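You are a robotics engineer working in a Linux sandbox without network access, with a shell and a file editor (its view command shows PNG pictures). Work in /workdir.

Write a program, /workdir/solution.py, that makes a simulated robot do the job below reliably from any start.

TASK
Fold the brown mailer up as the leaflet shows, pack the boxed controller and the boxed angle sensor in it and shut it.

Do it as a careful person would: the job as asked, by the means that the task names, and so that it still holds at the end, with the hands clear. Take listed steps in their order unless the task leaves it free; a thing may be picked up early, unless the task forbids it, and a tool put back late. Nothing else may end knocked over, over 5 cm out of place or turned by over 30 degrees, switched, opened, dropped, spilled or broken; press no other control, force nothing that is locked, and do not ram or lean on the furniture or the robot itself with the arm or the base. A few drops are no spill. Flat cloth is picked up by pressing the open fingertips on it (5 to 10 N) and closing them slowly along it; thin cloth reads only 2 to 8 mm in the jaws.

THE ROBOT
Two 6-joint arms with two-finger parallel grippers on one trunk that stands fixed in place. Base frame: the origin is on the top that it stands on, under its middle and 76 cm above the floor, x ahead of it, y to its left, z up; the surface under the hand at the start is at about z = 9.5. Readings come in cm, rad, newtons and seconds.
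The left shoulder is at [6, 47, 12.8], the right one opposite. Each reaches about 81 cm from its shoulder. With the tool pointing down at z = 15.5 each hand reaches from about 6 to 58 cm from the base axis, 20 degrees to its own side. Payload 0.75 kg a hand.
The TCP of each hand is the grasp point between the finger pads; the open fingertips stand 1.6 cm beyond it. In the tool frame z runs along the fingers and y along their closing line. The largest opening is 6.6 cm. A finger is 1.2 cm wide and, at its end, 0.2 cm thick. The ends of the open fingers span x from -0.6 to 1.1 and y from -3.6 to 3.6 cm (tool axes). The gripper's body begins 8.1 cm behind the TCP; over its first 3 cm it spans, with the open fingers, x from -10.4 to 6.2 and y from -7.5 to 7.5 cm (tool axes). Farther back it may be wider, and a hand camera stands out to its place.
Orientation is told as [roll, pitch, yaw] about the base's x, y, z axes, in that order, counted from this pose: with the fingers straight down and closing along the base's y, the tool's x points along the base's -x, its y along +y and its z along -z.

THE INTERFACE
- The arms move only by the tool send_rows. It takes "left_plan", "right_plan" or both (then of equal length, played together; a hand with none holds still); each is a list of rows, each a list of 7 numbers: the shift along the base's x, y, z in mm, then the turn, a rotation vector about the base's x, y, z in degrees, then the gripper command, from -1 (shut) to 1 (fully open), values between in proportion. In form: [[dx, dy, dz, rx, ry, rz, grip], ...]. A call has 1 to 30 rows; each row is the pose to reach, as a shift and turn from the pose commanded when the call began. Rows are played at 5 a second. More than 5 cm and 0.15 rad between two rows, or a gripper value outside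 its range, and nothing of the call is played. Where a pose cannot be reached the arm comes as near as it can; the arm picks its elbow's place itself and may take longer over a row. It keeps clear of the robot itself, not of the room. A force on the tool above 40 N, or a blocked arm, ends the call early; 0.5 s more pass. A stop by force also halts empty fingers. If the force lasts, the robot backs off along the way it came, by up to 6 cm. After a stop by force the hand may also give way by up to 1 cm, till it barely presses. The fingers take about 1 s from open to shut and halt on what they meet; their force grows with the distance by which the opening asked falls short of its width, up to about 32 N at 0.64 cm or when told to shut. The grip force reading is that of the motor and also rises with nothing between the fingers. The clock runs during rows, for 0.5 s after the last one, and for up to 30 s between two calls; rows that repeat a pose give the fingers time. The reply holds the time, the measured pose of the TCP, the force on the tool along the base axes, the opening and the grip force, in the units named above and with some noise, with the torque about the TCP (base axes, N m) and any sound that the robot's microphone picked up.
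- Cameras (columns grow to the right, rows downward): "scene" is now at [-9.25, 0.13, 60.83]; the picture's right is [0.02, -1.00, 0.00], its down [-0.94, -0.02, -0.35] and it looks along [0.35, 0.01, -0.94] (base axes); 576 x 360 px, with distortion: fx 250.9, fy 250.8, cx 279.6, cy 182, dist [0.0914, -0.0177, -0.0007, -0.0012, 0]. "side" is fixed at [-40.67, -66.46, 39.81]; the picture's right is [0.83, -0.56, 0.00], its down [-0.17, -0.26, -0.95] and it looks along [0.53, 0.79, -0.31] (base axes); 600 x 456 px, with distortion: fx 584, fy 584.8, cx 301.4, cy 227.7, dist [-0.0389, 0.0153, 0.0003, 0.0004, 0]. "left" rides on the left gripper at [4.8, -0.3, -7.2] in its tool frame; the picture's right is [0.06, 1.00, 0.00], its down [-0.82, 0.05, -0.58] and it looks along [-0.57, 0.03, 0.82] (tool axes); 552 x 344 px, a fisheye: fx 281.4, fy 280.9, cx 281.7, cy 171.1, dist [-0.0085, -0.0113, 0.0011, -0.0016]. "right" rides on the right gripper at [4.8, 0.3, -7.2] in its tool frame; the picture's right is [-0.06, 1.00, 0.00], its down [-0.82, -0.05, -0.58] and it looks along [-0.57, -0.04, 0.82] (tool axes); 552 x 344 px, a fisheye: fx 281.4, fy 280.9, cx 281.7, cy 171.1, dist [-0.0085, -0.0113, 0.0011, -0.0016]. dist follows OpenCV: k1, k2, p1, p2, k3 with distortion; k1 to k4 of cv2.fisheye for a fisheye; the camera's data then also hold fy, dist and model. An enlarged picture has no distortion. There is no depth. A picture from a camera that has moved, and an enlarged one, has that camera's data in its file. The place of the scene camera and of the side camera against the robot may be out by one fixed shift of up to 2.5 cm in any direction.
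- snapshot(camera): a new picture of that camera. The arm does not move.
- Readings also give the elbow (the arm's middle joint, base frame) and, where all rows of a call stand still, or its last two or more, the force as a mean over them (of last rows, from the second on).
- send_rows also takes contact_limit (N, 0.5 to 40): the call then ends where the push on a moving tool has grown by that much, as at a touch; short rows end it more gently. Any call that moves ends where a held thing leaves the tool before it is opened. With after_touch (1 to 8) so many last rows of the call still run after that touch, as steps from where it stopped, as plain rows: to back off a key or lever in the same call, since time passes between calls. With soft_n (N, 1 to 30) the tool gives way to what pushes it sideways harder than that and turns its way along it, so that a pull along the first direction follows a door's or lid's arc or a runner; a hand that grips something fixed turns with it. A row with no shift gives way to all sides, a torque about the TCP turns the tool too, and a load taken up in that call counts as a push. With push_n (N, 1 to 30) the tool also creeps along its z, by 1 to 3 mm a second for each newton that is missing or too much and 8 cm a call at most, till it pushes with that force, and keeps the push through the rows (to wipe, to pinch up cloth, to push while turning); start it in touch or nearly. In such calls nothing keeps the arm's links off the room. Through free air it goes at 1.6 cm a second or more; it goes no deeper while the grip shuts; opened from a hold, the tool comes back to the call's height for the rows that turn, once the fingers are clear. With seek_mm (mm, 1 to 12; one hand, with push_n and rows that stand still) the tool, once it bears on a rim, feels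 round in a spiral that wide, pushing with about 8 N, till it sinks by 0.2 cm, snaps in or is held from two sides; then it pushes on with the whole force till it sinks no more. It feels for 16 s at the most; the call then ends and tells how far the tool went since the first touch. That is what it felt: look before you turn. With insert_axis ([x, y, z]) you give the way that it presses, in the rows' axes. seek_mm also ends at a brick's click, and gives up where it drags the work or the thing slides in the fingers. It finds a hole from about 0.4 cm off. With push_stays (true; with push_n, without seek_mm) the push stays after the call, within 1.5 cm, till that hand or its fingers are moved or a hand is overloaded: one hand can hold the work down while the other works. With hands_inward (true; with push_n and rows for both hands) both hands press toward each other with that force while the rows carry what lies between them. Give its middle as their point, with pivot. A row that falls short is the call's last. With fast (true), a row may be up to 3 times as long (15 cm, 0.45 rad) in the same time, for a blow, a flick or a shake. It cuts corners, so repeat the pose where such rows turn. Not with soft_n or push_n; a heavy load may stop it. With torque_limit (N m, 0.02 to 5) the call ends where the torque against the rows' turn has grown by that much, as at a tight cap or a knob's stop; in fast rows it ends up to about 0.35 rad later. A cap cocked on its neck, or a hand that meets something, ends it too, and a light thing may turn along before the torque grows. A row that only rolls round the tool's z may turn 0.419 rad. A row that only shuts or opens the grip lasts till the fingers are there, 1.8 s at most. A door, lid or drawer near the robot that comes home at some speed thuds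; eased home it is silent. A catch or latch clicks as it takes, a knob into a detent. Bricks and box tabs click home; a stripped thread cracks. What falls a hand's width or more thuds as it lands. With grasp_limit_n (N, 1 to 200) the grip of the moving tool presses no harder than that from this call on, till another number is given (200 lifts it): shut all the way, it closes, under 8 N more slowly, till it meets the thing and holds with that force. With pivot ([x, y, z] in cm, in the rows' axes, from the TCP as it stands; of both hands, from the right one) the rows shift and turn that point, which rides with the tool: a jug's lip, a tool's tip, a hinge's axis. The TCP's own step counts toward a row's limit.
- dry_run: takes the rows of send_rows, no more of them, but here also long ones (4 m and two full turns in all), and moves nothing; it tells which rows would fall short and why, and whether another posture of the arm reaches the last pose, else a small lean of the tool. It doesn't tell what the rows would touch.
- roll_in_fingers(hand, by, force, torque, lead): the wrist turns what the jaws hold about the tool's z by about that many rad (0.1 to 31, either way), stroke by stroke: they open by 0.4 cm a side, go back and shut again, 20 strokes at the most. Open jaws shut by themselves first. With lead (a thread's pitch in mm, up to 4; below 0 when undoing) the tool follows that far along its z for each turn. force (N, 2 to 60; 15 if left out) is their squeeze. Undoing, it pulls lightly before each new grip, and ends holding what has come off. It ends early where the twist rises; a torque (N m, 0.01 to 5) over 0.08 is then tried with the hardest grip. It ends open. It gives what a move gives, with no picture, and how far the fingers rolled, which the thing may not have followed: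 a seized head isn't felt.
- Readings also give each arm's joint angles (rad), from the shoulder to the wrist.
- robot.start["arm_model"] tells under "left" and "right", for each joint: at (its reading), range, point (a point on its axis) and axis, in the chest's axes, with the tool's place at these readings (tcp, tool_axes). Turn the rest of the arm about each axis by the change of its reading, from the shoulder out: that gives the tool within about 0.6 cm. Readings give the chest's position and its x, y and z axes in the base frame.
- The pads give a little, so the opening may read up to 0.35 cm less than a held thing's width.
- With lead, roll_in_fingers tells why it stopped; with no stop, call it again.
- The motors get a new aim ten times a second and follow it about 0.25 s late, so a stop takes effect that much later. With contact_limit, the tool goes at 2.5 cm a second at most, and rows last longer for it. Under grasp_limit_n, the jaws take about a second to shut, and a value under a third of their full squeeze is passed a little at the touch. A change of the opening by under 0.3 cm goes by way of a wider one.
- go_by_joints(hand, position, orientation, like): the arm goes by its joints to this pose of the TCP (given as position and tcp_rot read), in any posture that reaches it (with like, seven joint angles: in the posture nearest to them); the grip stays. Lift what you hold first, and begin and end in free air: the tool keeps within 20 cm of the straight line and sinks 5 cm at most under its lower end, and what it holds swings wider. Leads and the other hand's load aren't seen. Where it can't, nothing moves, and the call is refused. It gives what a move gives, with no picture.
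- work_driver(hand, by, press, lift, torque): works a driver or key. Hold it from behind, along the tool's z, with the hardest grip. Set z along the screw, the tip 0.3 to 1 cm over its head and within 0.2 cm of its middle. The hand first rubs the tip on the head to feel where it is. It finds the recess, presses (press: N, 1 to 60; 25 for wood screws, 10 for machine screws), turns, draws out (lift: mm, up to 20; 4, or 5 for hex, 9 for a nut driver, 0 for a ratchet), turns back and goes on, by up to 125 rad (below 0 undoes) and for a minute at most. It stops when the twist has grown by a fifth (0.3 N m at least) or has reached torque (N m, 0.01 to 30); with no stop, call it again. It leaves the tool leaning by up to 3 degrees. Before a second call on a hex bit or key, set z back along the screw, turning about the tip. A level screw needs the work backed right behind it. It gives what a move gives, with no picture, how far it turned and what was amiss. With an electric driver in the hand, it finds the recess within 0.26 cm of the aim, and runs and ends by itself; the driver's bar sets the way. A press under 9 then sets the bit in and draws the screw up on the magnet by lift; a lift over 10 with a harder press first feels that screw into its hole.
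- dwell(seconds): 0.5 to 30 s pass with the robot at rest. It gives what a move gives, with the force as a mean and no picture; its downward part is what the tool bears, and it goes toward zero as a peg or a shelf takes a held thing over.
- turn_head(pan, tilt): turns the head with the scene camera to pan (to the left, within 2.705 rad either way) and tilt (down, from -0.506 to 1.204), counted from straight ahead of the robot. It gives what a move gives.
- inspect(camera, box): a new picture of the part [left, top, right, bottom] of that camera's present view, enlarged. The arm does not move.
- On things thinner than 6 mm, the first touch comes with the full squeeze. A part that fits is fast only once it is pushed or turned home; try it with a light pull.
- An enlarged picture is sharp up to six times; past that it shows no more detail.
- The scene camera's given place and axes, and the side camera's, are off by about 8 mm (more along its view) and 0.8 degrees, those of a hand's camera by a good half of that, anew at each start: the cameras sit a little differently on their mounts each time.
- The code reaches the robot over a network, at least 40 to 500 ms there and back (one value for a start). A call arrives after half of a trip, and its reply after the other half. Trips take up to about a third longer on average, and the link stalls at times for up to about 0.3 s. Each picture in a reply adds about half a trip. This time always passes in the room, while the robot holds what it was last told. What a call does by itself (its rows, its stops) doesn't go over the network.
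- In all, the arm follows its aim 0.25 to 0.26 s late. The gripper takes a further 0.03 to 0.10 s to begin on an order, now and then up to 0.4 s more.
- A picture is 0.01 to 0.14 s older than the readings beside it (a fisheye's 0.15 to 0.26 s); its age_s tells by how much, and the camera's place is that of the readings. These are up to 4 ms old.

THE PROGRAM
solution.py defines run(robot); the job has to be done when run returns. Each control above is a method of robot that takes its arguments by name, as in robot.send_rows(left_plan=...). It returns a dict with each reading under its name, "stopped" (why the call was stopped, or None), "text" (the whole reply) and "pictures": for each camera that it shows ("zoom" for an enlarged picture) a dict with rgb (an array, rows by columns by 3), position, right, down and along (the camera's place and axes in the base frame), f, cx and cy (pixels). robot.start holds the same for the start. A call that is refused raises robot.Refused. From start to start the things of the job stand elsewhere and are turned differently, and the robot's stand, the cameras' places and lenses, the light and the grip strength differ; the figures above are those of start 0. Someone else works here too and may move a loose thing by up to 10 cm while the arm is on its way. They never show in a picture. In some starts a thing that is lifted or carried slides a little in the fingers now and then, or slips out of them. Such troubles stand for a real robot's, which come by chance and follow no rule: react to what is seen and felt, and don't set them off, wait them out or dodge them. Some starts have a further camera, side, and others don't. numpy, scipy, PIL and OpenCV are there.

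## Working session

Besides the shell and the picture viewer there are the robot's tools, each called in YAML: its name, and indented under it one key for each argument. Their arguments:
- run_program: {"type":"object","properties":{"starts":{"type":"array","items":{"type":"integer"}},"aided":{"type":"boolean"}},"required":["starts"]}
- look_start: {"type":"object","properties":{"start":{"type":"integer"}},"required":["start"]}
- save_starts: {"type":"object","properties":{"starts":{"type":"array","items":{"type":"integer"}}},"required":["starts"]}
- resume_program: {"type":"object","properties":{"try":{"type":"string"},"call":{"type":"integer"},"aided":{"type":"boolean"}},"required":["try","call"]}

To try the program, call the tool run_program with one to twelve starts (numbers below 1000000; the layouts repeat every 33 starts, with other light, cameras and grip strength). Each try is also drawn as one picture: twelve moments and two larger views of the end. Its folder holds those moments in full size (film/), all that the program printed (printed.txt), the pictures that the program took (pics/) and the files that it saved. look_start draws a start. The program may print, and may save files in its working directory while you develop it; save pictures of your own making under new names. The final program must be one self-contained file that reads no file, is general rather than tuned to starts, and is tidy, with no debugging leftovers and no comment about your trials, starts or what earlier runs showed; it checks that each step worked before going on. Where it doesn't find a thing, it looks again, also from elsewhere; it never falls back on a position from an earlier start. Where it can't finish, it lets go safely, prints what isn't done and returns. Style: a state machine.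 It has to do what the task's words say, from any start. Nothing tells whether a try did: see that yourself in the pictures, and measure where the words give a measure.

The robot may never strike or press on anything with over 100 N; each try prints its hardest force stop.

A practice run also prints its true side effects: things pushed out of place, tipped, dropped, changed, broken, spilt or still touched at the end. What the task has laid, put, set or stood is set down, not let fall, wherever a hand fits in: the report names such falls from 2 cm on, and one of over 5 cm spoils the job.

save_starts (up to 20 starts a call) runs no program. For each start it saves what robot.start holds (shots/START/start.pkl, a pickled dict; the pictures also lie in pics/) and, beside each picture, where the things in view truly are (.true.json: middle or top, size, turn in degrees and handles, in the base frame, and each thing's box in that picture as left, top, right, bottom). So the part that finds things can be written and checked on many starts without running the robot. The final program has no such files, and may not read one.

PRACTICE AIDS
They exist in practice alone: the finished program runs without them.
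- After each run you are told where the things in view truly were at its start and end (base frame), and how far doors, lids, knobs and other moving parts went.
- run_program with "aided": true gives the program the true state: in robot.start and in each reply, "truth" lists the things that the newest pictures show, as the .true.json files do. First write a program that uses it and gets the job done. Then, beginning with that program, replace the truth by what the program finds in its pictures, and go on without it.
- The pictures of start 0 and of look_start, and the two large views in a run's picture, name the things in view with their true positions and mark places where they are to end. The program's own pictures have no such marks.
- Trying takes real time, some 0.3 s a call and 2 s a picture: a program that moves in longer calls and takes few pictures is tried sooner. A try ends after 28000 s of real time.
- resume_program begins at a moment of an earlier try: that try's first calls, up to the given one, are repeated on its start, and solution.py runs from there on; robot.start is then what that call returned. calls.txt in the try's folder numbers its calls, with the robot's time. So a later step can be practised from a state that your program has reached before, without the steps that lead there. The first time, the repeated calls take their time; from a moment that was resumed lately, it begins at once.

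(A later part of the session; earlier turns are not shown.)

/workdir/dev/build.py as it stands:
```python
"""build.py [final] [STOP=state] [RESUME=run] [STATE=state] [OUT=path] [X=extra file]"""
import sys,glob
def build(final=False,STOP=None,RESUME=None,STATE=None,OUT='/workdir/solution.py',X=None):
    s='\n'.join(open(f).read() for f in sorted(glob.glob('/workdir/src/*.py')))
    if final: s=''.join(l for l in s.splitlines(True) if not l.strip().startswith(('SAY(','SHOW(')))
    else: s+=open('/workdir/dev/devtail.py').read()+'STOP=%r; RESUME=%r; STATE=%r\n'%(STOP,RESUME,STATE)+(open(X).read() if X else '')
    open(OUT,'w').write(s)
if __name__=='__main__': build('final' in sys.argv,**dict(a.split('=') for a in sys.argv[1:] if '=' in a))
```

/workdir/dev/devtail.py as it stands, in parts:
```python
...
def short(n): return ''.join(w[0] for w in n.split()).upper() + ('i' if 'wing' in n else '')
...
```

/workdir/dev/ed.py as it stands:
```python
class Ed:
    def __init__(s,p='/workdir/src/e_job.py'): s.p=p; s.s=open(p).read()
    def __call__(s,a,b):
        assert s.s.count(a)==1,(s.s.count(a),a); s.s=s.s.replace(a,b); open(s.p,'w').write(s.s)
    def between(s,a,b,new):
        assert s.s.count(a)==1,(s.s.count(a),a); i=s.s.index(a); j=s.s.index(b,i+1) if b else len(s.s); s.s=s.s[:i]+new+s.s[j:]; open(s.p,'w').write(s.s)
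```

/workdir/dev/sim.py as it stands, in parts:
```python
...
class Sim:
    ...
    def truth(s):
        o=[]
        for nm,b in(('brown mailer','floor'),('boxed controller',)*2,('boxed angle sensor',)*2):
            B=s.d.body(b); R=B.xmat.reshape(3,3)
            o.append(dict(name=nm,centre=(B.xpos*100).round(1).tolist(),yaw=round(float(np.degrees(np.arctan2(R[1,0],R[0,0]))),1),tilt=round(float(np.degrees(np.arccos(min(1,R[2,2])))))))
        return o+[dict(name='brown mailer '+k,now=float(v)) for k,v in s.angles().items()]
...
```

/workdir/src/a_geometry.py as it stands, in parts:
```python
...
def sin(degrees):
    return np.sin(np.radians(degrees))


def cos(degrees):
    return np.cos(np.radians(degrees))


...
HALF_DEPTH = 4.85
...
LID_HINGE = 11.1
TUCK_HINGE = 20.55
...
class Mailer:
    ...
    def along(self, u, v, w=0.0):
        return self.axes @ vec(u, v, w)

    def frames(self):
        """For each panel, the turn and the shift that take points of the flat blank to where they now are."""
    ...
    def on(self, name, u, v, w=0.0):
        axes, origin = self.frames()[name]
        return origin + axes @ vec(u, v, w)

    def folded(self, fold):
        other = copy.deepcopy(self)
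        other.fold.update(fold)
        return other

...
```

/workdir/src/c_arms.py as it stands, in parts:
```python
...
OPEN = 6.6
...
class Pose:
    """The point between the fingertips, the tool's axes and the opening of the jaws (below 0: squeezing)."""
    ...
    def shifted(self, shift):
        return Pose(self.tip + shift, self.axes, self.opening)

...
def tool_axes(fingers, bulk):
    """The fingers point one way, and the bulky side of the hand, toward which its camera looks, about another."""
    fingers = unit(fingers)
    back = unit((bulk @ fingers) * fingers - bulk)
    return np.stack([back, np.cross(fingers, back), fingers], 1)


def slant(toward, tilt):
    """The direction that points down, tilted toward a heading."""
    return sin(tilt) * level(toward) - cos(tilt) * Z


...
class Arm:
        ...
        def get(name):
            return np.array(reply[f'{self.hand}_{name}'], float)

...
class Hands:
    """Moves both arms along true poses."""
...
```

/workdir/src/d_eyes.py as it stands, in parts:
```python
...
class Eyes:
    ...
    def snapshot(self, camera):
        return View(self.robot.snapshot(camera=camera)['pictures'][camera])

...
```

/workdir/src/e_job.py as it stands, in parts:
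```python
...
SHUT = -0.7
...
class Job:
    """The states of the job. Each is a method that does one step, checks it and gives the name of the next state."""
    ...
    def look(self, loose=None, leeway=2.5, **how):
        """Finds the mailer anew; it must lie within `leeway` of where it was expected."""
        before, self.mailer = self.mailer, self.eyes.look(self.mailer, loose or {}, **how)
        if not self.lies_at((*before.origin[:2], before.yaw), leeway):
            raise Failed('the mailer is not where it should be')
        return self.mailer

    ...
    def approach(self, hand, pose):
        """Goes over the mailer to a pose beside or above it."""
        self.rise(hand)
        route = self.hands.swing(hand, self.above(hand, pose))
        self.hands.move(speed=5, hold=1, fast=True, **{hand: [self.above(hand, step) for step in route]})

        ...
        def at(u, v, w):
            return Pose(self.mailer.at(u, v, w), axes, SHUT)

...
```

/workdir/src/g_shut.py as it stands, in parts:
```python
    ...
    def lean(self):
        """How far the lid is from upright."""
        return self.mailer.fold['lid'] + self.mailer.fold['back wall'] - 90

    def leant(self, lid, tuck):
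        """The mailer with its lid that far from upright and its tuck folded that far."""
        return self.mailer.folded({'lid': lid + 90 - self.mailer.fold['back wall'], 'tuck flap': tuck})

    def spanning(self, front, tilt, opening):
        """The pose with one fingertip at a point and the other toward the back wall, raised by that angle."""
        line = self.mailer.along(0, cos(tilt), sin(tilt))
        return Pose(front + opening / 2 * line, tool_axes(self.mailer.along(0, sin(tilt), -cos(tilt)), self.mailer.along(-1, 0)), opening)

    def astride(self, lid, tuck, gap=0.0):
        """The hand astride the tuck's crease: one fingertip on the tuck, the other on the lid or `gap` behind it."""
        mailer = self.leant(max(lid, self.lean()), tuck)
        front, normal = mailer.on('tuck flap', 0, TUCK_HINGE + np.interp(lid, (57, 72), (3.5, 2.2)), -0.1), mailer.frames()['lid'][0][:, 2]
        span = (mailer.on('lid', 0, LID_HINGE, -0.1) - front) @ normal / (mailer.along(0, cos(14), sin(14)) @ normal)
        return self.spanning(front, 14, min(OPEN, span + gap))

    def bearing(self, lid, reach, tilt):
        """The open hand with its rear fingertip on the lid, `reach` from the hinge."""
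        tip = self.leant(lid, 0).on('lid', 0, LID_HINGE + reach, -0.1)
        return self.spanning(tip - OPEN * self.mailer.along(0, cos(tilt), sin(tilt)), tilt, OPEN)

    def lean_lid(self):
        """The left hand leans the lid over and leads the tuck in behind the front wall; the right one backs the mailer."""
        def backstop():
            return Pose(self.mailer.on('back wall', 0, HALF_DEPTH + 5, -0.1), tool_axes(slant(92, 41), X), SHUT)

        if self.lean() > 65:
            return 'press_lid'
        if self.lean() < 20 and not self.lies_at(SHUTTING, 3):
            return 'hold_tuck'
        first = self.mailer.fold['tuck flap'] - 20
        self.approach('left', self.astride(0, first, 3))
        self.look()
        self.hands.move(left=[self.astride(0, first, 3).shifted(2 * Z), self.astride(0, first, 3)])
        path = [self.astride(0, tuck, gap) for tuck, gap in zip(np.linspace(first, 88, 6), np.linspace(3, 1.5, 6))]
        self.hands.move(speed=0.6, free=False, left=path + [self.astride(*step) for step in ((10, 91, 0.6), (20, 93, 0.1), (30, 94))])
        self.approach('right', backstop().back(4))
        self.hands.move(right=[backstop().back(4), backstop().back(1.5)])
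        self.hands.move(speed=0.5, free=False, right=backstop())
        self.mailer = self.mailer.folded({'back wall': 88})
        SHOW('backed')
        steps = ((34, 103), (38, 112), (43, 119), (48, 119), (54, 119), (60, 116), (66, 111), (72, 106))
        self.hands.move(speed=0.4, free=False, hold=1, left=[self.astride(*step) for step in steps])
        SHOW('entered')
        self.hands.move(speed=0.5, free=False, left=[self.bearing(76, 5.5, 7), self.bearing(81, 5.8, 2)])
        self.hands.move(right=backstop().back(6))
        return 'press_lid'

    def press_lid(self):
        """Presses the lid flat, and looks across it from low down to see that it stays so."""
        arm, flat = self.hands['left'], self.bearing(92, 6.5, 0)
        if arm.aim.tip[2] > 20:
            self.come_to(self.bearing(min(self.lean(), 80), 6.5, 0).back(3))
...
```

View /tmp/m.png

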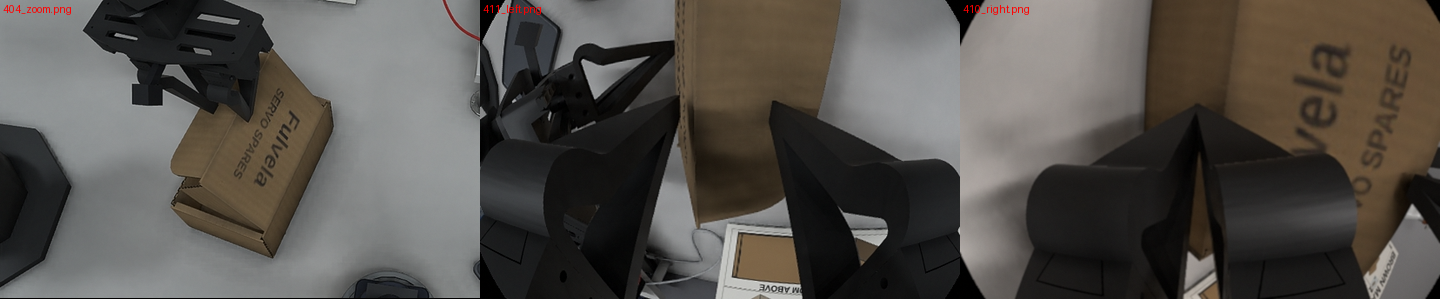

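```bash
cd /workdir && cp -r src /tmp/src_079 && python3 - <<'EOF'
import sys; sys.path.insert(0,'dev')
from ed import Ed
e=Ed('src/g_shut.py')
e.between("    def astride(self", "    def bearing(self", '''    def astride(self, lid, tuck, gap=0.0):
        """The hand astride the tuck's crease: one fingertip on the tuck, the other on the lid or `gap` behind it."""
        mailer, tilt = self.leant(lid, tuck), np.interp(lid, (0, 36), (-14, 16))
        front = mailer.on('tuck flap', 0, TUCK_HINGE + np.interp(lid, (57, 72), (3.5, 2.2)), -0.1)
        normal = mailer.frames()['lid'][0][:, 2]
        span = (mailer.on('lid', 0, LID_HINGE, -0.1) - front) @ normal / (mailer.along(0, cos(tilt), sin(tilt)) @ normal)
        return self.spanning(front, tilt, min(OPEN, span + gap))

    def aim_off(self):
        """The shift of the left hand's aim that makes up for where its front fingertip is seen to bear on the tuck."""
        arm, back = self.hands['left'], self.mailer.along(0, 1)
        pose, normal = arm.pose, self.mailer.frames()['tuck flap'][0][:, 2]
        front = pose.tip - pose.opening / 2 * np.sign(pose.axes[:, 1] @ back) * pose.axes[:, 1]
        miss = (front - self.mailer.on('tuck flap', 0, TUCK_HINGE, -0.1)) @ normal / (back @ normal)
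        SAY('  miss', round(float(miss), 2), pose.tip - arm.aim.tip)
        return np.clip(miss, -0.7, 0.7) * back + min(0, arm.aim.tip[2] - pose.tip[2]) * Z

''')
e.between("        first = self.mailer.fold['tuck flap'] - 20", "        self.hands.move(right=backstop().back(6))", '''        first = self.mailer.fold['tuck flap'] - 20
        self.approach('left', self.astride(self.lean(), first, 3))
        self.look()
        rest, start = self.lean(), self.astride(self.lean(), first, 3)
        self.hands.move(left=[start.shifted(2 * Z), start])
        steps = [(rest, tuck, gap) for tuck, gap in zip(np.linspace(first, 88, 6), np.linspace(3, 1.5, 6))]
        steps += [(max(rest, lid), tuck, gap) for lid, tuck, gap in ((rest + 8, 90, 0.3), (20, 92, 0.1), (30, 94, 0))]
        self.hands.move(speed=0.6, free=False, left=[self.astride(*step) for step in steps])
        self.approach('right', backstop().back(4))
        self.hands.move(right=[backstop().back(4), backstop().back(1.5)])
        self.hands.move(speed=0.5, free=False, right=backstop())
        self.mailer = self.mailer.folded({'back wall': 89})
        SHOW('backed')
        self.hands.move(speed=0.4, free=False, hold=1, left=[self.astride(*step) for step in ((36, 101), (43, 108))])
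        self.mailer = self.leant(43, 108)
        self.look({'back wall': 4, 'lid': 7, 'tuck flap': 7})
        shift = self.aim_off()
        steps = ((48, 114), (54, 114), (60, 110), (66, 102), (72, 95))
        self.hands.move(speed=0.4, free=False, hold=1, left=[self.astride(*step).shifted(shift) for step in steps])
        SHOW('entered')
        self.hands.move(speed=0.5, free=False, left=[self.bearing(76, 5.7, 7), self.bearing(81, 5.9, 2)])
''')
EOF
cat > xp/lid4.py <<'EOF'
def pk(self, tag, *cams):
    r = self.robot; n = r.n; arm = self.hands['left']
    for c in cams or ('scene',): r.snapshot(camera=c)
    T = {k: v for k, v in r.truth.items() if v['t'] > n}; t = T.get('brown mailer')
    SAY('   ', tag, 'err', arm.pose.tip - arm.aim.tip, 'F', arm.force, 'w %.2f/%.2f' % (arm.width, arm.aim.opening), t and (t['centre'], t['yaw'], t['tilt']), ' '.join('%s %.1f' % (short(k), T['brown mailer ' + k]['now']) for k in ('lid', 'tuck flap', 'front wall', 'back wall', 'left lid wing', 'right lid wing') if 'brown mailer ' + k in T))
def exp(self):
    move = Hands.move
    def stepwise(h, **k):
        if k.get('speed') in (0.4, 0.5) and isinstance(k.get('left'), list):
            for i, p in enumerate(k['left']):
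                move(h, **dict(k, left=p, hold=0)); pk(self, i)
        else: move(h, **k)
    Hands.move = stepwise
    try:
        self.lean_lid(); Hands.move = move; self.press_lid()
    except Failed as e: SAY('FAILED', e)
    return 'done'
Job.exp = exp
EOF
python3 dev/build.py RESUME=079_start37@339 STATE=exp X=xp/lid4.py
```

```text
(no output)
```

resume_program:
  try: "079_start37"
  call: 339
  aided: true

```text
start 37: the program ran to its end; ended at 793 s after 43 calls; force stops 0; side effects: none; picture: runs/082_start37/film.png
truly, at the start (base frame, cm): brown mailer middle [11.7, 15.1, 0.1], turned -122.0 degrees; boxed controller middle [11.9, -23.2, 1.4], turned -137.0 degrees; brown mailer inside top [12.1, 14.9, 0.3], turned -122.0 degrees; boxed angle sensor middle [5.9, -16.8, 1.4], turned -137.0 degrees; red crocodile clip middle [40.9, -7.8, 20.3], turned -85.0 degrees; red battery lead middle [34.3, -5.0, 12.0]; lead battery middle [44.3, -8.1, 14.9], turned -85.0 degrees; red motor switch middle [28.8, -21.0, 11.8], turned to 12.0 degrees (shut -12.0, open 12.0); black battery lead middle [40.1, -22.7, 13.5]; black switch box middle [28.8, -21.0, 10.5], turned -90.0 degrees; mailer leaflet middle [49.2, 30.5, 13.3], turned -91.0 degrees; grey usb plug middle [47.6, -19.5, 11.7], turned 75.0 degrees; loose-ended white wire middle [40.4, -27.4, 12.0]; yellow lamp wire middle [49.4, -21.8, 13.5]; brown mailer left lid wing middle [30.2, 14.8, 0.1], turned to 0.0 degrees (shut 90.0, open 0.0); thin red wire middle [42.2, -27.9, 11.8]
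truly, at the end (base frame, cm): brown mailer middle [14.8, 17.4, 0.1], turned 167.0 degrees; boxed controller middle [11.8, 17.2, 1.3], turned 77.0 degrees; brown mailer inside top [14.7, 17.0, 0.3], turned 167.0 degrees; boxed angle sensor middle [17.8, 15.6, 1.2], turned 79.0 degrees; red motor switch middle [28.8, -21.0, 11.8], turned to 12.0 degrees (shut -12.0, open 12.0); black switch box middle [28.8, -21.0, 10.5], turned -90.0 degrees; brown mailer lid middle [14.8, 17.3, 6.2], turned to 91.9 degrees (shut 90.0, open 0.0); brown mailer front wall middle [15.9, 22.4, 3.2], turned to 85.9 degrees (shut 90.0, open 0.0); brown mailer tuck flap middle [15.8, 21.9, 3.1], turned to 87.5 degrees (shut 90.0, open 0.0); grey spares tray middle [9.0, -20.1, 0.5], turned -137.0 degrees; brown mailer left wall top middle [22.5, 15.7, 6.4], turned to 90.5 degrees (shut 90.0, open 0.0); brown mailer right wall top middle [7.0, 19.1, 6.4], turned to 90.8 degrees (shut 90.0, open 0.0); brown mailer left front ear middle [23.2, 18.6, 3.2], turned to 89.4 degrees (shut 90.0, open 0.0); red battery lead middle [34.3, -5.0, 12.0]; brown mailer left lid wing middle [21.7, 15.7, 3.9], turned to 92.0 degrees (shut 90.0, open 0.0); brown mailer right front ear middle [7.7, 22.0, 3.2], turned to 89.4 degrees (shut 90.0, open 0.0)
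truly, parts that move: red motor switch turns from -12 (shut) to 12 (open) degrees: 12 at the start, 12 to 12 on the way, 12 at the end; brown mailer left lid wing turns from 90 (shut) to 0 (open) degrees: 0 at the start, 0 to 92.1 on the way, 92 at the end; brown mailer tuck flap turns from 90 (shut) to 0 (open) degrees: 47.9 at the start, 47.9 to 123.5 on the way, 87.5 at the end; brown mailer lid turns from 90 (shut) to 0 (open) degrees: 1.3 at the start, 1.3 to 91.9 on the way, 91.9 at the end; brown mailer right lid wing turns from 90 (shut) to 0 (open) degrees: 91.7 at the start, 91.7 to 91.7 on the way, 91.7 at the end; brown mailer left wall top turns from 90 (shut) to 0 (open) degrees: 90.9 at the start, 90.5 to 90.9 on the way, 90.5 at the end; brown mailer right wall top turns from 90 (shut) to 0 (open) degrees: 91.2 at the start, 90.8 to 91.2 on the way, 90.8 at the end; brown mailer front wall turns from 90 (shut) to 0 (open) degrees: 88.1 at the start, 85.9 to 88.1 on the way, 85.9 at the end
```

```bash
cd /workdir && cut -c1-200 runs/082_start37/log.txt; python3 dev/build.py RESUME=079_start62@327 STATE=exp X=xp/lid4.py
```

```text
731 #0 TEXT ['2.59 times; it has an f, cx and cy of its own']
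731 #339 resumed 734.6 exp
735 #339 STATE exp
738 #342   look 199 0.99 at [14.24 16.08  0.1 ] yaw 167.3 err [-0.36  0.08  0.  ] 0.3 tilt 0 FW 87/88 BW 88 TF 47/48 LFE 90 LBE 90 LOW 91 LWT 90/91 LIW 90 LLWi 95/92 RFE 90/89 RBE 90 ROW 90/90 RWT 90/
753 #348   backed l tip [14.5  16.72 13.37] err [ 0.08 -0.11  0.35] rot [-0.3  -0.56  0.78] F [ 0.3 -2.1  1.2] w 3.83
753 #348   backed r tip [12.78 11.1   5.21] err [-0.34  0.    0.11] rot [ 0.32 -0.08  0.19] F [-1.3 -3.4  1.3] w 0.0
754 #350     0 err [ 0.07 -0.19  0.38] F [ 0.6 -1.8  2.6] w 3.83/3.78 ([14.6, 16.0, 0.1], 167.0, 0) L 31.4 TF 102.0 BW 91.2 LLWi 92.1 RLWi 91.7
756 #352     1 err [ 0.13 -0.12  0.42] F [-0.2  1.9  4.1] w 3.87/3.88 ([14.6, 16.0, 0.1], 167.0, 0) L 37.6 TF 109.5 FW 88.0 BW 91.2 LLWi 92.1 RLWi 91.7
756 #353   look 111 0.93 at [14.23 16.06  0.1 ] yaw 167.3 err [-0.37  0.06 -0.  ] 0.3 tilt 0 FW 87/88 BW 89/91 L 42/38 TF 106/110 LFE 90 LBE 90 LOW 91/90 LWT 90/90 LIW 90/89 LLWi 95/92 RFE 90 RBE 90/8
756 #353   miss -0.03 [ 0.13 -0.12  0.42]
758 #355     0 err [ 0.2  -0.14  0.54] F [1.  1.8 5.7] w 3.92/3.94 ([14.6, 16.0, 0.1], 167.0, 0) L 43.4 TF 118.4 FW 88.0 BW 91.2 LLWi 92.1 RLWi 91.7
760 #357     1 err [ 0.24 -0.22  0.39] F [-0.6  1.5  3.1] w 4.18/4.24 ([14.7, 16.0, 0.1], 168.0, 0) L 49.1 TF 120.9 FW 88.0 BW 91.2 LLWi 92.1 RLWi 91.7
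762 #359     2 err [ 0.19 -0.13  0.35] F [ 0.6 -0.6  6.4] w 4.47/4.42 ([14.7, 16.2, 0.1], 168.0, 0) L 55.2 TF 121.0 FW 88.0 BW 91.2 LLWi 92.1 RLWi 91.7
764 #361     3 err [ 0.13 -0.33  0.45] F [ 0.4 -4.2  1.3] w 4.16/4.33 ([14.7, 16.4, 0.1], 168.0, 0) L 59.2 TF 121.9 FW 88.0 BW 91.2 LLWi 92.1 RLWi 91.7
766 #363     4 err [ 0.13 -0.27  0.45] F [ 1.7 -3.5  1.4] w 3.93/4.11 ([14.8, 16.7, 0.1], 168.0, 0) L 65.5 TF 123.5 FW 88.0 BW 91.2 LLWi 92.1 RLWi 91.7
766 #363   entered l tip [14.95 18.4   7.75] err [ 0.13 -0.27  0.45] rot [-0.56 -0.66  1.13] F [ 1.7 -3.5  1.4] w 3.93
766 #363   entered r tip [12.74 11.32  5.22] err [-0.38  0.21  0.13] rot [ 0.49 -0.13  0.19] F [-0.4 -1.3  0.6] w 0.0
768 #365     0 err [ 0.11 -0.32  0.56] F [-0.7  1.9  1.3] w 6.57/6.60 ([14.7, 16.7, 0.1], 168.0, 0) L 63.1 TF 103.8 FW 86.1 BW 91.2 LLWi 92.0 RLWi 91.7
769 #367     1 err [ 0.05 -0.36  0.57] F [-0.4  2.1  2. ] w 6.57/6.60 ([14.7, 16.7, 0.1], 168.0, 0) L 68.8 TF 102.4 FW 85.9 BW 91.2 LLWi 92.0 RLWi 91.7
773 #370   shut l tip [15.33 20.69  6.41] err [ 0.06 -0.18  0.39] rot [-0.46 -0.52  0.46] F [-0.2 -1.3  4.4] w 6.6
774 #371   shut l tip [15.33 20.82  6.16] err [ 0.11 -0.17  0.43] rot [-0.33 -0.41  0.45] F [-1.1 -0.8  3.8] w 6.57
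775 #372   shut l tip [15.3  20.78  6.11] err [ 0.12 -0.34  0.69] rot [-0.63 -0.46  0.33] F [-0.6 -0.3 17.3] w 6.49
787 #380   look 308 0.91 at [14.37 17.53  0.1 ] yaw 167.6 err [-0.43  0.13 -0.  ] 0.6 tilt 0 FW 86/86 BW 91/91 L 91/92 TF 88/88 LFE 90 LBE 90 LOW 90/90 LWT 90/90 LIW 90/89 LLWi 95/92 RFE 90 RBE 90 ROW
787 #380   look 327 0.89 at [14.36 17.52  0.09] yaw 167.5 err [-0.44  0.12 -0.01] 0.5 tilt 0 FW 86/86 BW 91/91 L 91/92 TF 54/88 LFE 90 LBE 90 LOW 90/90 LWT 90/90 LIW 90/89 LLWi 95/92 RFE 90 RBE 90 ROW
797 #382 END done cpu 75
```

resume_program:
  try: "079_start62"
  call: 327
  aided: true

```text
start 62: the program ran to its end; ended at 756 s after 41 calls; force stops 0; side effects: none; picture: runs/083_start62/film.png
truly, at the start (base frame, cm): brown mailer middle [4.8, 17.3, 0.1], turned -109.0 degrees; boxed controller middle [6.4, -22.6, 1.4], turned 100.0 degrees; brown mailer inside top [5.2, 17.2, 0.3], turned -109.0 degrees; boxed angle sensor middle [14.9, -21.1, 1.4], turned 100.0 degrees; red crocodile clip middle [40.9, -7.8, 20.3], turned -85.0 degrees; red battery lead middle [34.3, -5.0, 12.0]; lead battery middle [44.3, -8.1, 14.9], turned -85.0 degrees; mailer leaflet middle [49.4, 31.2, 13.3], turned -92.0 degrees; red motor switch middle [28.8, -21.0, 11.8], turned to 12.0 degrees (shut -12.0, open 12.0); black switch box middle [28.8, -21.0, 10.5], turned -90.0 degrees; black battery lead middle [40.1, -22.7, 13.5]; grey usb plug middle [47.6, -19.5, 11.7], turned 75.0 degrees; grey usb cable middle [49.0, -1.1, 4.1]; yellow lamp wire middle [49.4, -21.8, 13.5]; blue controller board middle [46.9, -24.5, 14.4], turned 57.0 degrees; loose-ended white wire middle [40.4, -27.4, 12.0]
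truly, at the end (base frame, cm): brown mailer middle [12.3, 15.0, 0.1], turned 168.0 degrees; boxed controller middle [9.1, 15.4, 1.3], turned 76.0 degrees; brown mailer inside top [12.2, 14.6, 0.3], turned 168.0 degrees; boxed angle sensor middle [15.3, 13.9, 1.2], turned 78.0 degrees; red motor switch middle [28.8, -21.0, 11.8], turned to 12.0 degrees (shut -12.0, open 12.0); black switch box middle [28.8, -21.0, 10.5], turned -90.0 degrees; grey spares tray middle [10.5, -21.9, 0.5], turned 100.0 degrees; brown mailer front wall middle [13.4, 20.1, 3.2], turned to 84.8 degrees (shut 90.0, open 0.0); brown mailer tuck flap middle [13.3, 19.6, 3.1], turned to 87.6 degrees (shut 90.0, open 0.0); brown mailer lid middle [12.3, 15.0, 6.2], turned to 91.9 degrees (shut 90.0, open 0.0); brown mailer left wall top middle [20.1, 13.4, 6.4], turned to 82.5 degrees (shut 90.0, open 0.0); red battery lead middle [34.3, -5.0, 12.0]; brown mailer left front ear middle [20.7, 16.4, 3.3], turned to 89.4 degrees (shut 90.0, open 0.0); brown mailer right wall top middle [4.5, 16.7, 6.4], turned to 88.8 degrees (shut 90.0, open 0.0); red supply lead middle [30.0, -35.0, 10.1]; brown mailer left lid wing middle [19.2, 13.4, 3.9], turned to 94.6 degrees (shut 90.0, open 0.0)
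truly, parts that move: red motor switch turns from -12 (shut) to 12 (open) degrees: 12 at the start, 12 to 12 on the way, 12 at the end; brown mailer tuck flap turns from 90 (shut) to 0 (open) degrees: 45.8 at the start, 45.8 to 112.9 on the way, 87.6 at the end; brown mailer right lid wing turns from 90 (shut) to 0 (open) degrees: 92.2 at the start, 92.1 to 92.2 on the way, 92.1 at the end; brown mailer lid turns from 90 (shut) to 0 (open) degrees: -0.9 at the start, -0.9 to 91.9 on the way, 91.9 at the end; brown mailer left lid wing turns from 90 (shut) to 0 (open) degrees: 94.8 at the start, 94.6 to 94.8 on the way, 94.6 at the end; brown mailer right wall top turns from 90 (shut) to 0 (open) degrees: 89.1 at the start, 88.8 to 89.1 on the way, 88.8 at the end; brown mailer left wall top turns from 90 (shut) to 0 (open) degrees: 82.5 at the start, 82.5 to 82.5 on the way, 82.5 at the end; brown mailer front wall turns from 90 (shut) to 0 (open) degrees: 87 at the start, 84.8 to 87 on the way, 84.8 at the end
```

```bash
cd /workdir && cut -c1-200 runs/083_start62/log.txt
```

```text
698 #0 TEXT ['3.00 times; it has an f, cx and cy of its own']
698 #327 resumed 697.2 exp
697 #327 STATE exp
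700 #330   look 171 0.98 at [12.48 13.96  0.1 ] yaw 167.2 err [0.28 0.06 0.  ] 0.2 tilt 0 FW 86/87 BW 84 TF 47/46 LFE 90 LBE 90 LOW 90 LWT 90/82 LIW 90 LLWi 95/95 RFE 90/89 RBE 90 ROW 91/90 RWT 90/89 
715 #336   backed l tip [12.47 14.43 12.85] err [-0.1   0.14 -0.15] rot [ 0.55 -0.24  0.71] F [ 1.4 -1.8  2.1] w 3.91
715 #336   backed r tip [11.35  8.55  5.11] err [ 0.08 -0.09  0.04] rot [ 0.9  -0.06 -0.45] F [-0.2 -3.1  0.3] w 0.0
717 #338     0 err [-0.05  0.11 -0.09] F [ 0.9 -2.7  2.7] w 3.82/3.78 ([12.2, 13.8, 0.1], 167.0, 0) L 42.0 TF 94.3 FW 86.9 BW 89.2 LLWi 94.7 RLWi 92.2
718 #340     1 err [-0.05  0.23 -0.25] F [1.1 0.9 3.7] w 3.80/3.88 ([12.2, 13.8, 0.1], 167.0, 0) L 49.6 TF 102.0 FW 86.9 BW 89.2 LLWi 94.7 RLWi 92.2
718 #341   look 90 0.92 at [12.44 13.79  0.1 ] yaw 166.8 err [ 0.24 -0.01  0.  ] -0.2 tilt 0 FW 84/87 BW 90/89 L 48/50 TF 108/102 LFE 90 LBE 90 LOW 90/90 LWT 90/82 LIW 90/97 LLWi 95/95 RFE 90 RBE 90/8
718 #341   miss -0.13 [-0.05  0.23 -0.25]
721 #343     0 err [-0.1   0.2  -0.33] F [ 1.3 -0.6  2.5] w 3.93/3.94 ([12.2, 13.9, 0.1], 167.0, 0) L 50.1 TF 112.9 FW 86.9 BW 91.2 LLWi 94.7 RLWi 92.2
723 #345     1 err [-0.03  0.19 -0.1 ] F [-0.3  1.3  6. ] w 4.15/4.24 ([12.1, 13.6, 0.1], 168.0, 0) L 55.6 TF 105.7 FW 86.9 BW 91.2 LLWi 94.7 RLWi 92.2
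724 #347     2 err [-0.13  0.18 -0.22] F [-0.3  0.8  3.4] w 4.44/4.42 ([12.1, 13.7, 0.1], 168.0, 0) L 62.6 TF 104.4 FW 86.7 BW 91.2 LLWi 94.7 RLWi 92.2
726 #349     3 err [-0.16  0.05 -0.01] F [ 0.1 -3.9  1.3] w 4.38/4.33 ([12.2, 14.0, 0.1], 168.0, 0) L 63.6 TF 104.8 FW 86.1 BW 91.2 LLWi 94.7 RLWi 92.2
728 #351     4 err [-0.22  0.14  0.09] F [ 0.6 -4.   2.1] w 4.18/4.11 ([12.2, 14.3, 0.1], 168.0, 0) L 68.2 TF 104.3 FW 86.1 BW 91.2 LLWi 94.7 RLWi 92.1
728 #351   entered l tip [12.88 16.76  7.81] err [-0.22  0.14  0.09] rot [ 0.39 -0.09  0.72] F [ 0.6 -4.   2.1] w 4.18
728 #351   entered r tip [11.32  8.8   5.19] err [0.04 0.15 0.13] rot [ 1.18 -0.07 -0.42] F [-0.4 -2.6 -0.2] w 0.0
729 #353     0 err [-0.14  0.02  0.01] F [-2.3  1.8  1.6] w 6.61/6.60 ([12.3, 14.4, 0.1], 168.0, 0) L 72.9 TF 100.2 FW 84.8 BW 91.2 LLWi 94.6 RLWi 92.1
730 #355     1 err [-0.15  0.04 -0.09] F [0.  2.2 1.7] w 6.61/6.60 ([12.3, 14.5, 0.1], 168.0, 0) L 79.1 TF 97.3 FW 84.8 BW 91.2 LLWi 94.6 RLWi 92.1
734 #358   shut l tip [13.36 18.67  6.22] err [-0.2  -0.06  0.2 ] rot [ 0.19 -0.04  0.56] F [-1.2  1.6 15.6] w 6.55
746 #366   look 276 0.86 at [12.61 15.03  0.08] yaw 168.3 err [ 0.31  0.03 -0.02] 0.3 tilt 0 FW 84 BW 91/91 L 91/92 TF 88 LFE 90 LBE 90 LOW 90/90 LWT 90/82 LIW 90/97 LLWi 95/95 RFE 90 RBE 90/89 ROW 96
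746 #366   look 311 0.81 at [12.59 15.04  0.06] yaw 168.3 err [ 0.29  0.04 -0.04] 0.3 tilt 0 FW 84 BW 91/91 L 88/92 TF 88 LFE 90 LBE 90 LOW 90/90 LWT 90/82 LIW 90/97 LLWi 95/95 RFE 90 RBE 90/89 ROW 97
754 #368 END done cpu 92
```

```bash
cd /workdir && python3 - <<'EOF'
import sys; sys.path.insert(0,'dev')
from ed import Ed
e=Ed('src/g_shut.py')
e("np.interp(lid, (0, 36), (-14, 16))", "np.interp(lid, (0, 40, 60, 72), (-14, 15, 14, 10))")
e.between("    def aim_off(self", "    def bearing(self", "")
e("            return Pose(self.mailer.on('back wall', 0, HALF_DEPTH + 5, -0.1), tool_axes(slant(92, 41), X), SHUT)\n\n", "            return Pose(self.mailer.at(0, HALF_DEPTH - 0.25, 5), tool_axes(slant(92, 41), X), SHUT)\n\n        arm = self.hands['left']\n")
e.between("        self.mailer = self.mailer.folded({'back wall': 89})", "        self.hands.move(right=backstop().back(6))", '''        self.mailer = self.mailer.folded({'back wall': 91})
        SHOW('backed')
        self.hands.move(speed=0.4, free=False, hold=1, left=[self.astride(*step) for step in ((36, 101), (43, 108))])
        self.mailer = self.leant(43, 108)
        self.mailer = self.look({'lid': 7, 'tuck flap': 7}).folded({'back wall': 91})
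        lag = np.clip(arm.aim.tip - arm.pose.tip, -0.5, 0.5)
        SAY('  lag', lag)
        steps = ((48, 114), (54, 114), (60, 112), (66, 104), (72, 95))
        self.hands.move(speed=0.4, free=False, hold=1, left=[self.astride(*step).shifted(lag) for step in steps])
        SHOW('entered')
        self.hands.move(speed=0.5, free=False, left=[self.bearing(77, 5.3, 6).shifted(lag), self.bearing(81, 5.6, 2).shifted(lag)])
''')
EOF
python3 dev/build.py RESUME=079_start37@339 STATE=exp X=xp/lid4.py
```

```text
(no output)
```

resume_program:
  try: "079_start37"
  call: 339
  aided: true

```text
start 37: the program ran to its end; ended at 794 s after 43 calls; force stops 0; side effects: none; picture: runs/084_start37/film.png
truly, at the start (base frame, cm): brown mailer middle [11.7, 15.1, 0.1], turned -122.0 degrees; boxed controller middle [11.9, -23.2, 1.4], turned -137.0 degrees; brown mailer inside top [12.1, 14.9, 0.3], turned -122.0 degrees; boxed angle sensor middle [5.9, -16.8, 1.4], turned -137.0 degrees; red crocodile clip middle [40.9, -7.8, 20.3], turned -85.0 degrees; red battery lead middle [34.3, -5.0, 12.0]; lead battery middle [44.3, -8.1, 14.9], turned -85.0 degrees; red motor switch middle [28.8, -21.0, 11.8], turned to 12.0 degrees (shut -12.0, open 12.0); black battery lead middle [40.1, -22.7, 13.5]; black switch box middle [28.8, -21.0, 10.5], turned -90.0 degrees; mailer leaflet middle [49.2, 30.5, 13.3], turned -91.0 degrees; grey usb plug middle [47.6, -19.5, 11.7], turned 75.0 degrees; loose-ended white wire middle [40.4, -27.4, 12.0]; yellow lamp wire middle [49.4, -21.8, 13.5]; brown mailer left lid wing middle [30.2, 14.8, 0.1], turned to 0.0 degrees (shut 90.0, open 0.0); thin red wire middle [42.2, -27.9, 11.8]
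truly, at the end (base frame, cm): brown mailer middle [15.0, 18.3, 0.1], turned 168.0 degrees; boxed controller middle [12.0, 18.2, 1.3], turned 78.0 degrees; brown mailer inside top [14.9, 18.0, 0.3], turned 168.0 degrees; boxed angle sensor middle [18.0, 16.6, 1.2], turned 80.0 degrees; red motor switch middle [28.8, -21.0, 11.8], turned to 12.0 degrees (shut -12.0, open 12.0); black switch box middle [28.8, -21.0, 10.5], turned -90.0 degrees; brown mailer lid middle [15.0, 18.3, 6.2], turned to 91.6 degrees (shut 90.0, open 0.0); brown mailer front wall middle [16.1, 23.3, 3.2], turned to 86.2 degrees (shut 90.0, open 0.0); brown mailer left wall top middle [22.8, 16.7, 6.4], turned to 90.5 degrees (shut 90.0, open 0.0); brown mailer tuck flap middle [16.0, 22.9, 3.1], turned to 87.9 degrees (shut 90.0, open 0.0); grey spares tray middle [9.0, -20.1, 0.5], turned -137.0 degrees; brown mailer right wall top middle [7.3, 20.0, 6.4], turned to 90.8 degrees (shut 90.0, open 0.0); brown mailer left front ear middle [23.4, 19.6, 3.2], turned to 89.4 degrees (shut 90.0, open 0.0); red battery lead middle [34.3, -5.0, 12.0]; brown mailer left lid wing middle [22.0, 16.7, 3.9], turned to 92.0 degrees (shut 90.0, open 0.0); brown mailer right front ear middle [7.9, 22.9, 3.2], turned to 89.4 degrees (shut 90.0, open 0.0)
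truly, parts that move: red motor switch turns from -12 (shut) to 12 (open) degrees: 12 at the start, 12 to 12 on the way, 12 at the end; brown mailer left lid wing turns from 90 (shut) to 0 (open) degrees: 0 at the start, 0 to 92.1 on the way, 92 at the end; brown mailer tuck flap turns from 90 (shut) to 0 (open) degrees: 47.9 at the start, 47.9 to 117.2 on the way, 87.9 at the end; brown mailer lid turns from 90 (shut) to 0 (open) degrees: 1.3 at the start, 1.3 to 91.6 on the way, 91.6 at the end; brown mailer right lid wing turns from 90 (shut) to 0 (open) degrees: 91.7 at the start, 91.7 to 91.7 on the way, 91.7 at the end; brown mailer left wall top turns from 90 (shut) to 0 (open) degrees: 90.9 at the start, 90.5 to 90.9 on the way, 90.5 at the end; brown mailer right wall top turns from 90 (shut) to 0 (open) degrees: 91.2 at the start, 90.8 to 91.2 on the way, 90.8 at the end; brown mailer front wall turns from 90 (shut) to 0 (open) degrees: 88.1 at the start, 86.2 to 88.1 on the way, 86.2 at the end
```

```bash
cd /workdir && cut -c1-170 runs/084_start37/log.txt | tail -n +5; python3 dev/build.py RESUME=079_start62@327 STATE=exp X=xp/lid4.py
```

```text
753 #348   backed l tip [14.46 16.71 13.17] err [ 0.06 -0.07  0.25] rot [-0.06 -0.61  0.82] F [ 0.5 -1.6  1.2] w 3.9
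753 #348   backed r tip [13.05 11.52  5.05] err [-0.18 -0.07 -0.05] rot [ 0.09 -0.32  0.3 ] F [-0.8 -6.5  0.2] w 0.03
754 #350     0 err [ 0.04 -0.14  0.2 ] F [ 0.9 -1.8  3. ] w 3.90/3.89 ([14.7, 16.4, 0.1], 168.0, 0) L 31.1 TF 106.1 BW 91.2 LLWi 92.1 RLWi 91.7
756 #352     1 err [ 0.07 -0.16  0.35] F [ 0.3 -1.6  4.2] w 3.93/3.92 ([14.7, 16.4, 0.1], 168.0, 0) L 35.1 TF 114.3 FW 88.0 BW 91.2 LLWi 92.1 RLWi 91.7
756 #353   look 124 0.95 at [14.34 16.5   0.1 ] yaw 167.6 err [-0.36  0.1   0.  ] -0.4 tilt 0 FW 87/88 BW 90/91 L 37/35 TF 112/114 LFE 90 LBE 90 LOW 91/90 LWT 90/90 LIW 9
756 #353   lag [-0.07  0.16 -0.35]
759 #355     0 err [ 0.1  -0.17  0.46] F [0.8 0.7 5.1] w 4.34/4.00 ([14.7, 16.5, 0.1], 168.0, 0) L 43.4 TF 113.1 FW 88.0 BW 91.2 LLWi 92.1 RLWi 91.7
761 #357     1 err [ 0.14 -0.21  0.38] F [0.1 1.4 1.9] w 4.53/4.34 ([14.8, 16.6, 0.1], 168.0, 0) L 49.1 TF 115.9 FW 88.0 BW 91.2 LLWi 92.1 RLWi 91.7
763 #359     2 err [ 0.13 -0.23  0.49] F [-0.7  1.4  5.8] w 4.54/4.52 ([14.8, 16.6, 0.1], 168.0, 0) L 53.9 TF 117.0 FW 88.0 BW 91.2 LLWi 92.1 RLWi 91.7
765 #361     3 err [ 0.16 -0.38  0.63] F [-1.3  0.9  3.8] w 4.58/4.70 ([14.8, 16.7, 0.1], 168.0, 0) L 58.2 TF 116.2 FW 88.0 BW 91.2 LLWi 92.1 RLWi 91.7
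767 #363     4 err [ 0.13 -0.31  0.61] F [-0.8  1.1  2.5] w 4.94/4.90 ([14.8, 16.7, 0.1], 168.0, 0) L 64.0 TF 107.8 FW 87.9 BW 91.2 LLWi 92.1 RLWi 91.7
767 #363   entered l tip [14.92 18.72  7.84] err [ 0.13 -0.31  0.61] rot [-0.49 -0.74  1.01] F [-0.8  1.1  2.5] w 4.94
767 #363   entered r tip [13.04 11.78  5.14] err [-0.19  0.19  0.04] rot [ 0.5  -0.42  0.29] F [-0.3 -1.5  1.7] w 0.03
768 #365     0 err [ 0.09 -0.39  0.56] F [-1.2  1.   1.3] w 6.57/6.60 ([15.0, 17.3, 0.1], 168.0, 0) L 67.8 TF 102.9 FW 86.2 BW 91.2 LLWi 92.1 RLWi 91.7
770 #367     1 err [ 0.04 -0.36  0.56] F [-0.1  1.7  1.8] w 6.57/6.60 ([15.0, 17.6, 0.1], 168.0, 0) L 72.2 TF 101.4 FW 86.2 BW 91.2 LLWi 92.1 RLWi 91.7
774 #370   shut l tip [15.34 21.25  6.51] err [-0.05 -0.27  0.49] rot [-0.25 -0.64  0.79] F [-1.3 -1.5  3.5] w 6.57
775 #371   shut l tip [15.36 21.39  6.18] err [ 0.02 -0.25  0.46] rot [-0.2  -0.7   0.88] F [-1.7 -1.3  3.3] w 6.57
776 #372   shut l tip [15.35 21.37  6.13] err [ 0.05 -0.41  0.71] rot [-0.49 -0.69  0.64] F [-2.9  1.8 17.6] w 6.58
788 #380   look 297 0.91 at [14.63 18.47  0.1 ] yaw 168.2 err [-0.37  0.17 -0.  ] 0.2 tilt 0 FW 86/86 BW 91/91 L 91/92 TF 88/88 LFE 90 LBE 90 LOW 90/90 LWT 90/90 LIW 90/8
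797 #382 END done cpu 107
```

resume_program:
  try: "079_start62"
  call: 327
  aided: true

```text
start 62: the program ran to its end; ended at 758 s after 41 calls; force stops 0; side effects: none; picture: runs/085_start62/film.png
truly, at the start (base frame, cm): brown mailer middle [4.8, 17.3, 0.1], turned -109.0 degrees; boxed controller middle [6.4, -22.6, 1.4], turned 100.0 degrees; brown mailer inside top [5.2, 17.2, 0.3], turned -109.0 degrees; boxed angle sensor middle [14.9, -21.1, 1.4], turned 100.0 degrees; red crocodile clip middle [40.9, -7.8, 20.3], turned -85.0 degrees; red battery lead middle [34.3, -5.0, 12.0]; lead battery middle [44.3, -8.1, 14.9], turned -85.0 degrees; mailer leaflet middle [49.4, 31.2, 13.3], turned -92.0 degrees; red motor switch middle [28.8, -21.0, 11.8], turned to 12.0 degrees (shut -12.0, open 12.0); black switch box middle [28.8, -21.0, 10.5], turned -90.0 degrees; black battery lead middle [40.1, -22.7, 13.5]; grey usb plug middle [47.6, -19.5, 11.7], turned 75.0 degrees; grey usb cable middle [49.0, -1.1, 4.1]; yellow lamp wire middle [49.4, -21.8, 13.5]; blue controller board middle [46.9, -24.5, 14.4], turned 57.0 degrees; loose-ended white wire middle [40.4, -27.4, 12.0]
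truly, at the end (base frame, cm): brown mailer middle [12.6, 16.3, 0.1], turned 169.0 degrees; boxed controller middle [9.4, 16.5, 1.3], turned 77.0 degrees; brown mailer inside top [12.5, 15.9, 0.3], turned 169.0 degrees; boxed angle sensor middle [15.5, 15.2, 1.2], turned 78.0 degrees; red motor switch middle [28.8, -21.0, 11.8], turned to 12.0 degrees (shut -12.0, open 12.0); black switch box middle [28.8, -21.0, 10.5], turned -90.0 degrees; grey spares tray middle [10.5, -21.9, 0.5], turned 100.0 degrees; brown mailer front wall middle [13.6, 21.3, 3.2], turned to 86.1 degrees (shut 90.0, open 0.0); brown mailer lid middle [12.6, 16.3, 6.2], turned to 91.7 degrees (shut 90.0, open 0.0); brown mailer tuck flap middle [13.5, 20.9, 3.1], turned to 87.8 degrees (shut 90.0, open 0.0); brown mailer left wall top middle [20.4, 14.8, 6.4], turned to 82.4 degrees (shut 90.0, open 0.0); brown mailer left front ear middle [21.0, 17.7, 3.2], turned to 89.4 degrees (shut 90.0, open 0.0); red battery lead middle [34.3, -5.0, 12.0]; brown mailer right wall top middle [4.8, 17.8, 6.4], turned to 88.6 degrees (shut 90.0, open 0.0); brown mailer left lid wing middle [19.5, 14.8, 3.9], turned to 94.6 degrees (shut 90.0, open 0.0); brown mailer left inner wall middle [20.1, 14.9, 3.4], turned to 96.9 degrees (shut 90.0, open 0.0)
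truly, parts that move: red motor switch turns from -12 (shut) to 12 (open) degrees: 12 at the start, 12 to 12 on the way, 12 at the end; brown mailer tuck flap turns from 90 (shut) to 0 (open) degrees: 45.8 at the start, 45.8 to 117.5 on the way, 87.8 at the end; brown mailer right lid wing turns from 90 (shut) to 0 (open) degrees: 92.2 at the start, 92.1 to 92.2 on the way, 92.1 at the end; brown mailer lid turns from 90 (shut) to 0 (open) degrees: -0.9 at the start, -0.9 to 91.7 on the way, 91.7 at the end; brown mailer left lid wing turns from 90 (shut) to 0 (open) degrees: 94.8 at the start, 94.6 to 94.8 on the way, 94.6 at the end; brown mailer right wall top turns from 90 (shut) to 0 (open) degrees: 89.1 at the start, 88.6 to 89.1 on the way, 88.6 at the end; brown mailer left wall top turns from 90 (shut) to 0 (open) degrees: 82.5 at the start, 82.4 to 82.5 on the way, 82.4 at the end; brown mailer front wall turns from 90 (shut) to 0 (open) degrees: 87 at the start, 86.1 to 87 on the way, 86.1 at the end
```

```bash
cd /workdir && cut -c1-170 runs/085_start62/log.txt | tail -n +5
```

```text
715 #336   backed l tip [12.49 14.5  12.8 ] err [-0.06  0.27 -0.1 ] rot [ 0.41 -0.21  0.6 ] F [ 0.8 -1.5  2.2] w 3.92
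715 #336   backed r tip [11.41  9.2   4.88] err [-0.05 -0.27 -0.22] rot [ 0.42 -0.12 -0.32] F [-0.4 -6.1  1.3] w 0.0
717 #338     0 err [-0.12  0.14 -0.03] F [ 0.9 -1.7  3.1] w 3.91/3.89 ([12.3, 14.1, 0.1], 168.0, 0) L 37.9 TF 99.7 FW 86.9 BW 91.2 LLWi 94.7 RLWi 92.2
719 #340     1 err [-0.09  0.2  -0.06] F [ 0.4 -1.2  1.1] w 3.97/3.92 ([12.3, 14.2, 0.1], 168.0, 0) L 42.5 TF 110.3 FW 86.9 BW 91.2 LLWi 94.7 RLWi 92.2
719 #341   look 111 0.95 at [12.54 14.22  0.1 ] yaw 167.8 err [0.24 0.02 0.  ] -0.2 tilt 0 FW 86/87 BW 91/91 L 43/42 TF 108/110 LFE 90 LBE 90 LOW 90/90 LWT 90/82 LIW 90/9
719 #341   lag [ 0.09 -0.2   0.06]
721 #343     0 err [-0.11  0.24 -0.17] F [-0.3  1.1  3.7] w 4.32/4.00 ([12.3, 14.3, 0.1], 168.0, 0) L 47.0 TF 112.3 FW 86.9 BW 91.2 LLWi 94.7 RLWi 92.2
724 #345     1 err [-0.1   0.19 -0.2 ] F [ 1.4 -0.8  5. ] w 4.42/4.34 ([12.3, 14.4, 0.1], 169.0, 0) L 52.7 TF 116.3 FW 86.9 BW 91.2 LLWi 94.7 RLWi 92.2
725 #347     2 err [-0.05  0.19 -0.2 ] F [-1.8 -1.1  5.4] w 4.42/4.52 ([12.3, 14.5, 0.1], 169.0, 0) L 58.8 TF 117.5 FW 86.9 BW 91.2 LLWi 94.7 RLWi 92.2
727 #349     3 err [-0.05  0.04 -0.03] F [0.7 1.  2.7] w 4.76/4.70 ([12.4, 14.4, 0.1], 169.0, 0) L 62.5 TF 110.6 FW 86.9 BW 91.2 LLWi 94.7 RLWi 92.2
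729 #351     4 err [-0.09  0.02  0.03] F [-0.3  2.4  2.2] w 4.97/4.90 ([12.3, 14.4, 0.1], 169.0, 0) L 67.7 TF 103.4 FW 86.9 BW 91.2 LLWi 94.7 RLWi 92.2
729 #351   entered l tip [13.06 16.41  7.66] err [-0.09  0.02  0.03] rot [ 0.2  -0.08  0.87] F [-0.3  2.4  2.2] w 4.97
729 #351   entered r tip [11.42  9.48  5.02] err [-0.04  0.01 -0.08] rot [ 0.82 -0.13 -0.35] F [ 0.6 -1.6 -0.4] w 0.0
731 #353     0 err [-0.19 -0.11  0.09] F [-0.5  2.6  2.6] w 6.61/6.60 ([12.4, 15.0, 0.1], 169.0, 0) L 70.5 TF 101.9 FW 86.1 BW 91.2 LLWi 94.7 RLWi 92.1
732 #355     1 err [-0.16 -0.02  0.02] F [-1.   1.9  1.4] w 6.61/6.60 ([12.5, 15.3, 0.1], 169.0, 0) L 75.7 TF 99.6 FW 86.1 BW 91.2 LLWi 94.6 RLWi 92.1
736 #358   shut l tip [13.47 19.2   6.23] err [-0.13 -0.05  0.21] rot [-0.02 -0.22  0.34] F [-2.4  2.  17.9] w 6.54
748 #366   look 299 0.91 at [12.89 16.3   0.08] yaw 169.2 err [ 0.29 -0.   -0.02] 0.2 tilt 0 FW 85 BW 91/91 L 91/92 TF 88 LFE 90 LBE 90 LOW 90/90 LWT 90/82 LIW 90/97 LLWi
756 #368 END done cpu 77
```

```bash
cd /workdir && python3 - <<'EOF'
import sys; sys.path.insert(0,'dev')
from ed import Ed
e=Ed('src/g_shut.py')
e('''        self.hands.move(speed=0.5, free=False, left=[self.bearing(77, 5.3, 6).shifted(lag), self.bearing(81, 5.6, 2).shifted(lag)])
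        self.hands.move(right=backstop().back(6))
''','''        self.hands.move(right=backstop().back(6))
        self.hands.move(speed=0.3, free=False, left=[self.bearing(*step).shifted(lag) for step in ((77, 5.3, 6), (81, 5.5, 2))])
''')
e("self.bearing(92, 6.5, 0)","self.bearing(92, 5.8, 0)")
e("self.bearing(min(self.lean(), 80), 6.5, 0)","self.bearing(min(self.lean(), 80), 5.8, 0)")
e("self.bearing(84, 6.3, 0)","self.bearing(84, 5.7, 0)")
EOF
python3 dev/build.py RESUME=079_start37@339 STATE=exp X=xp/lid4.py
```

```text
(no output)
```

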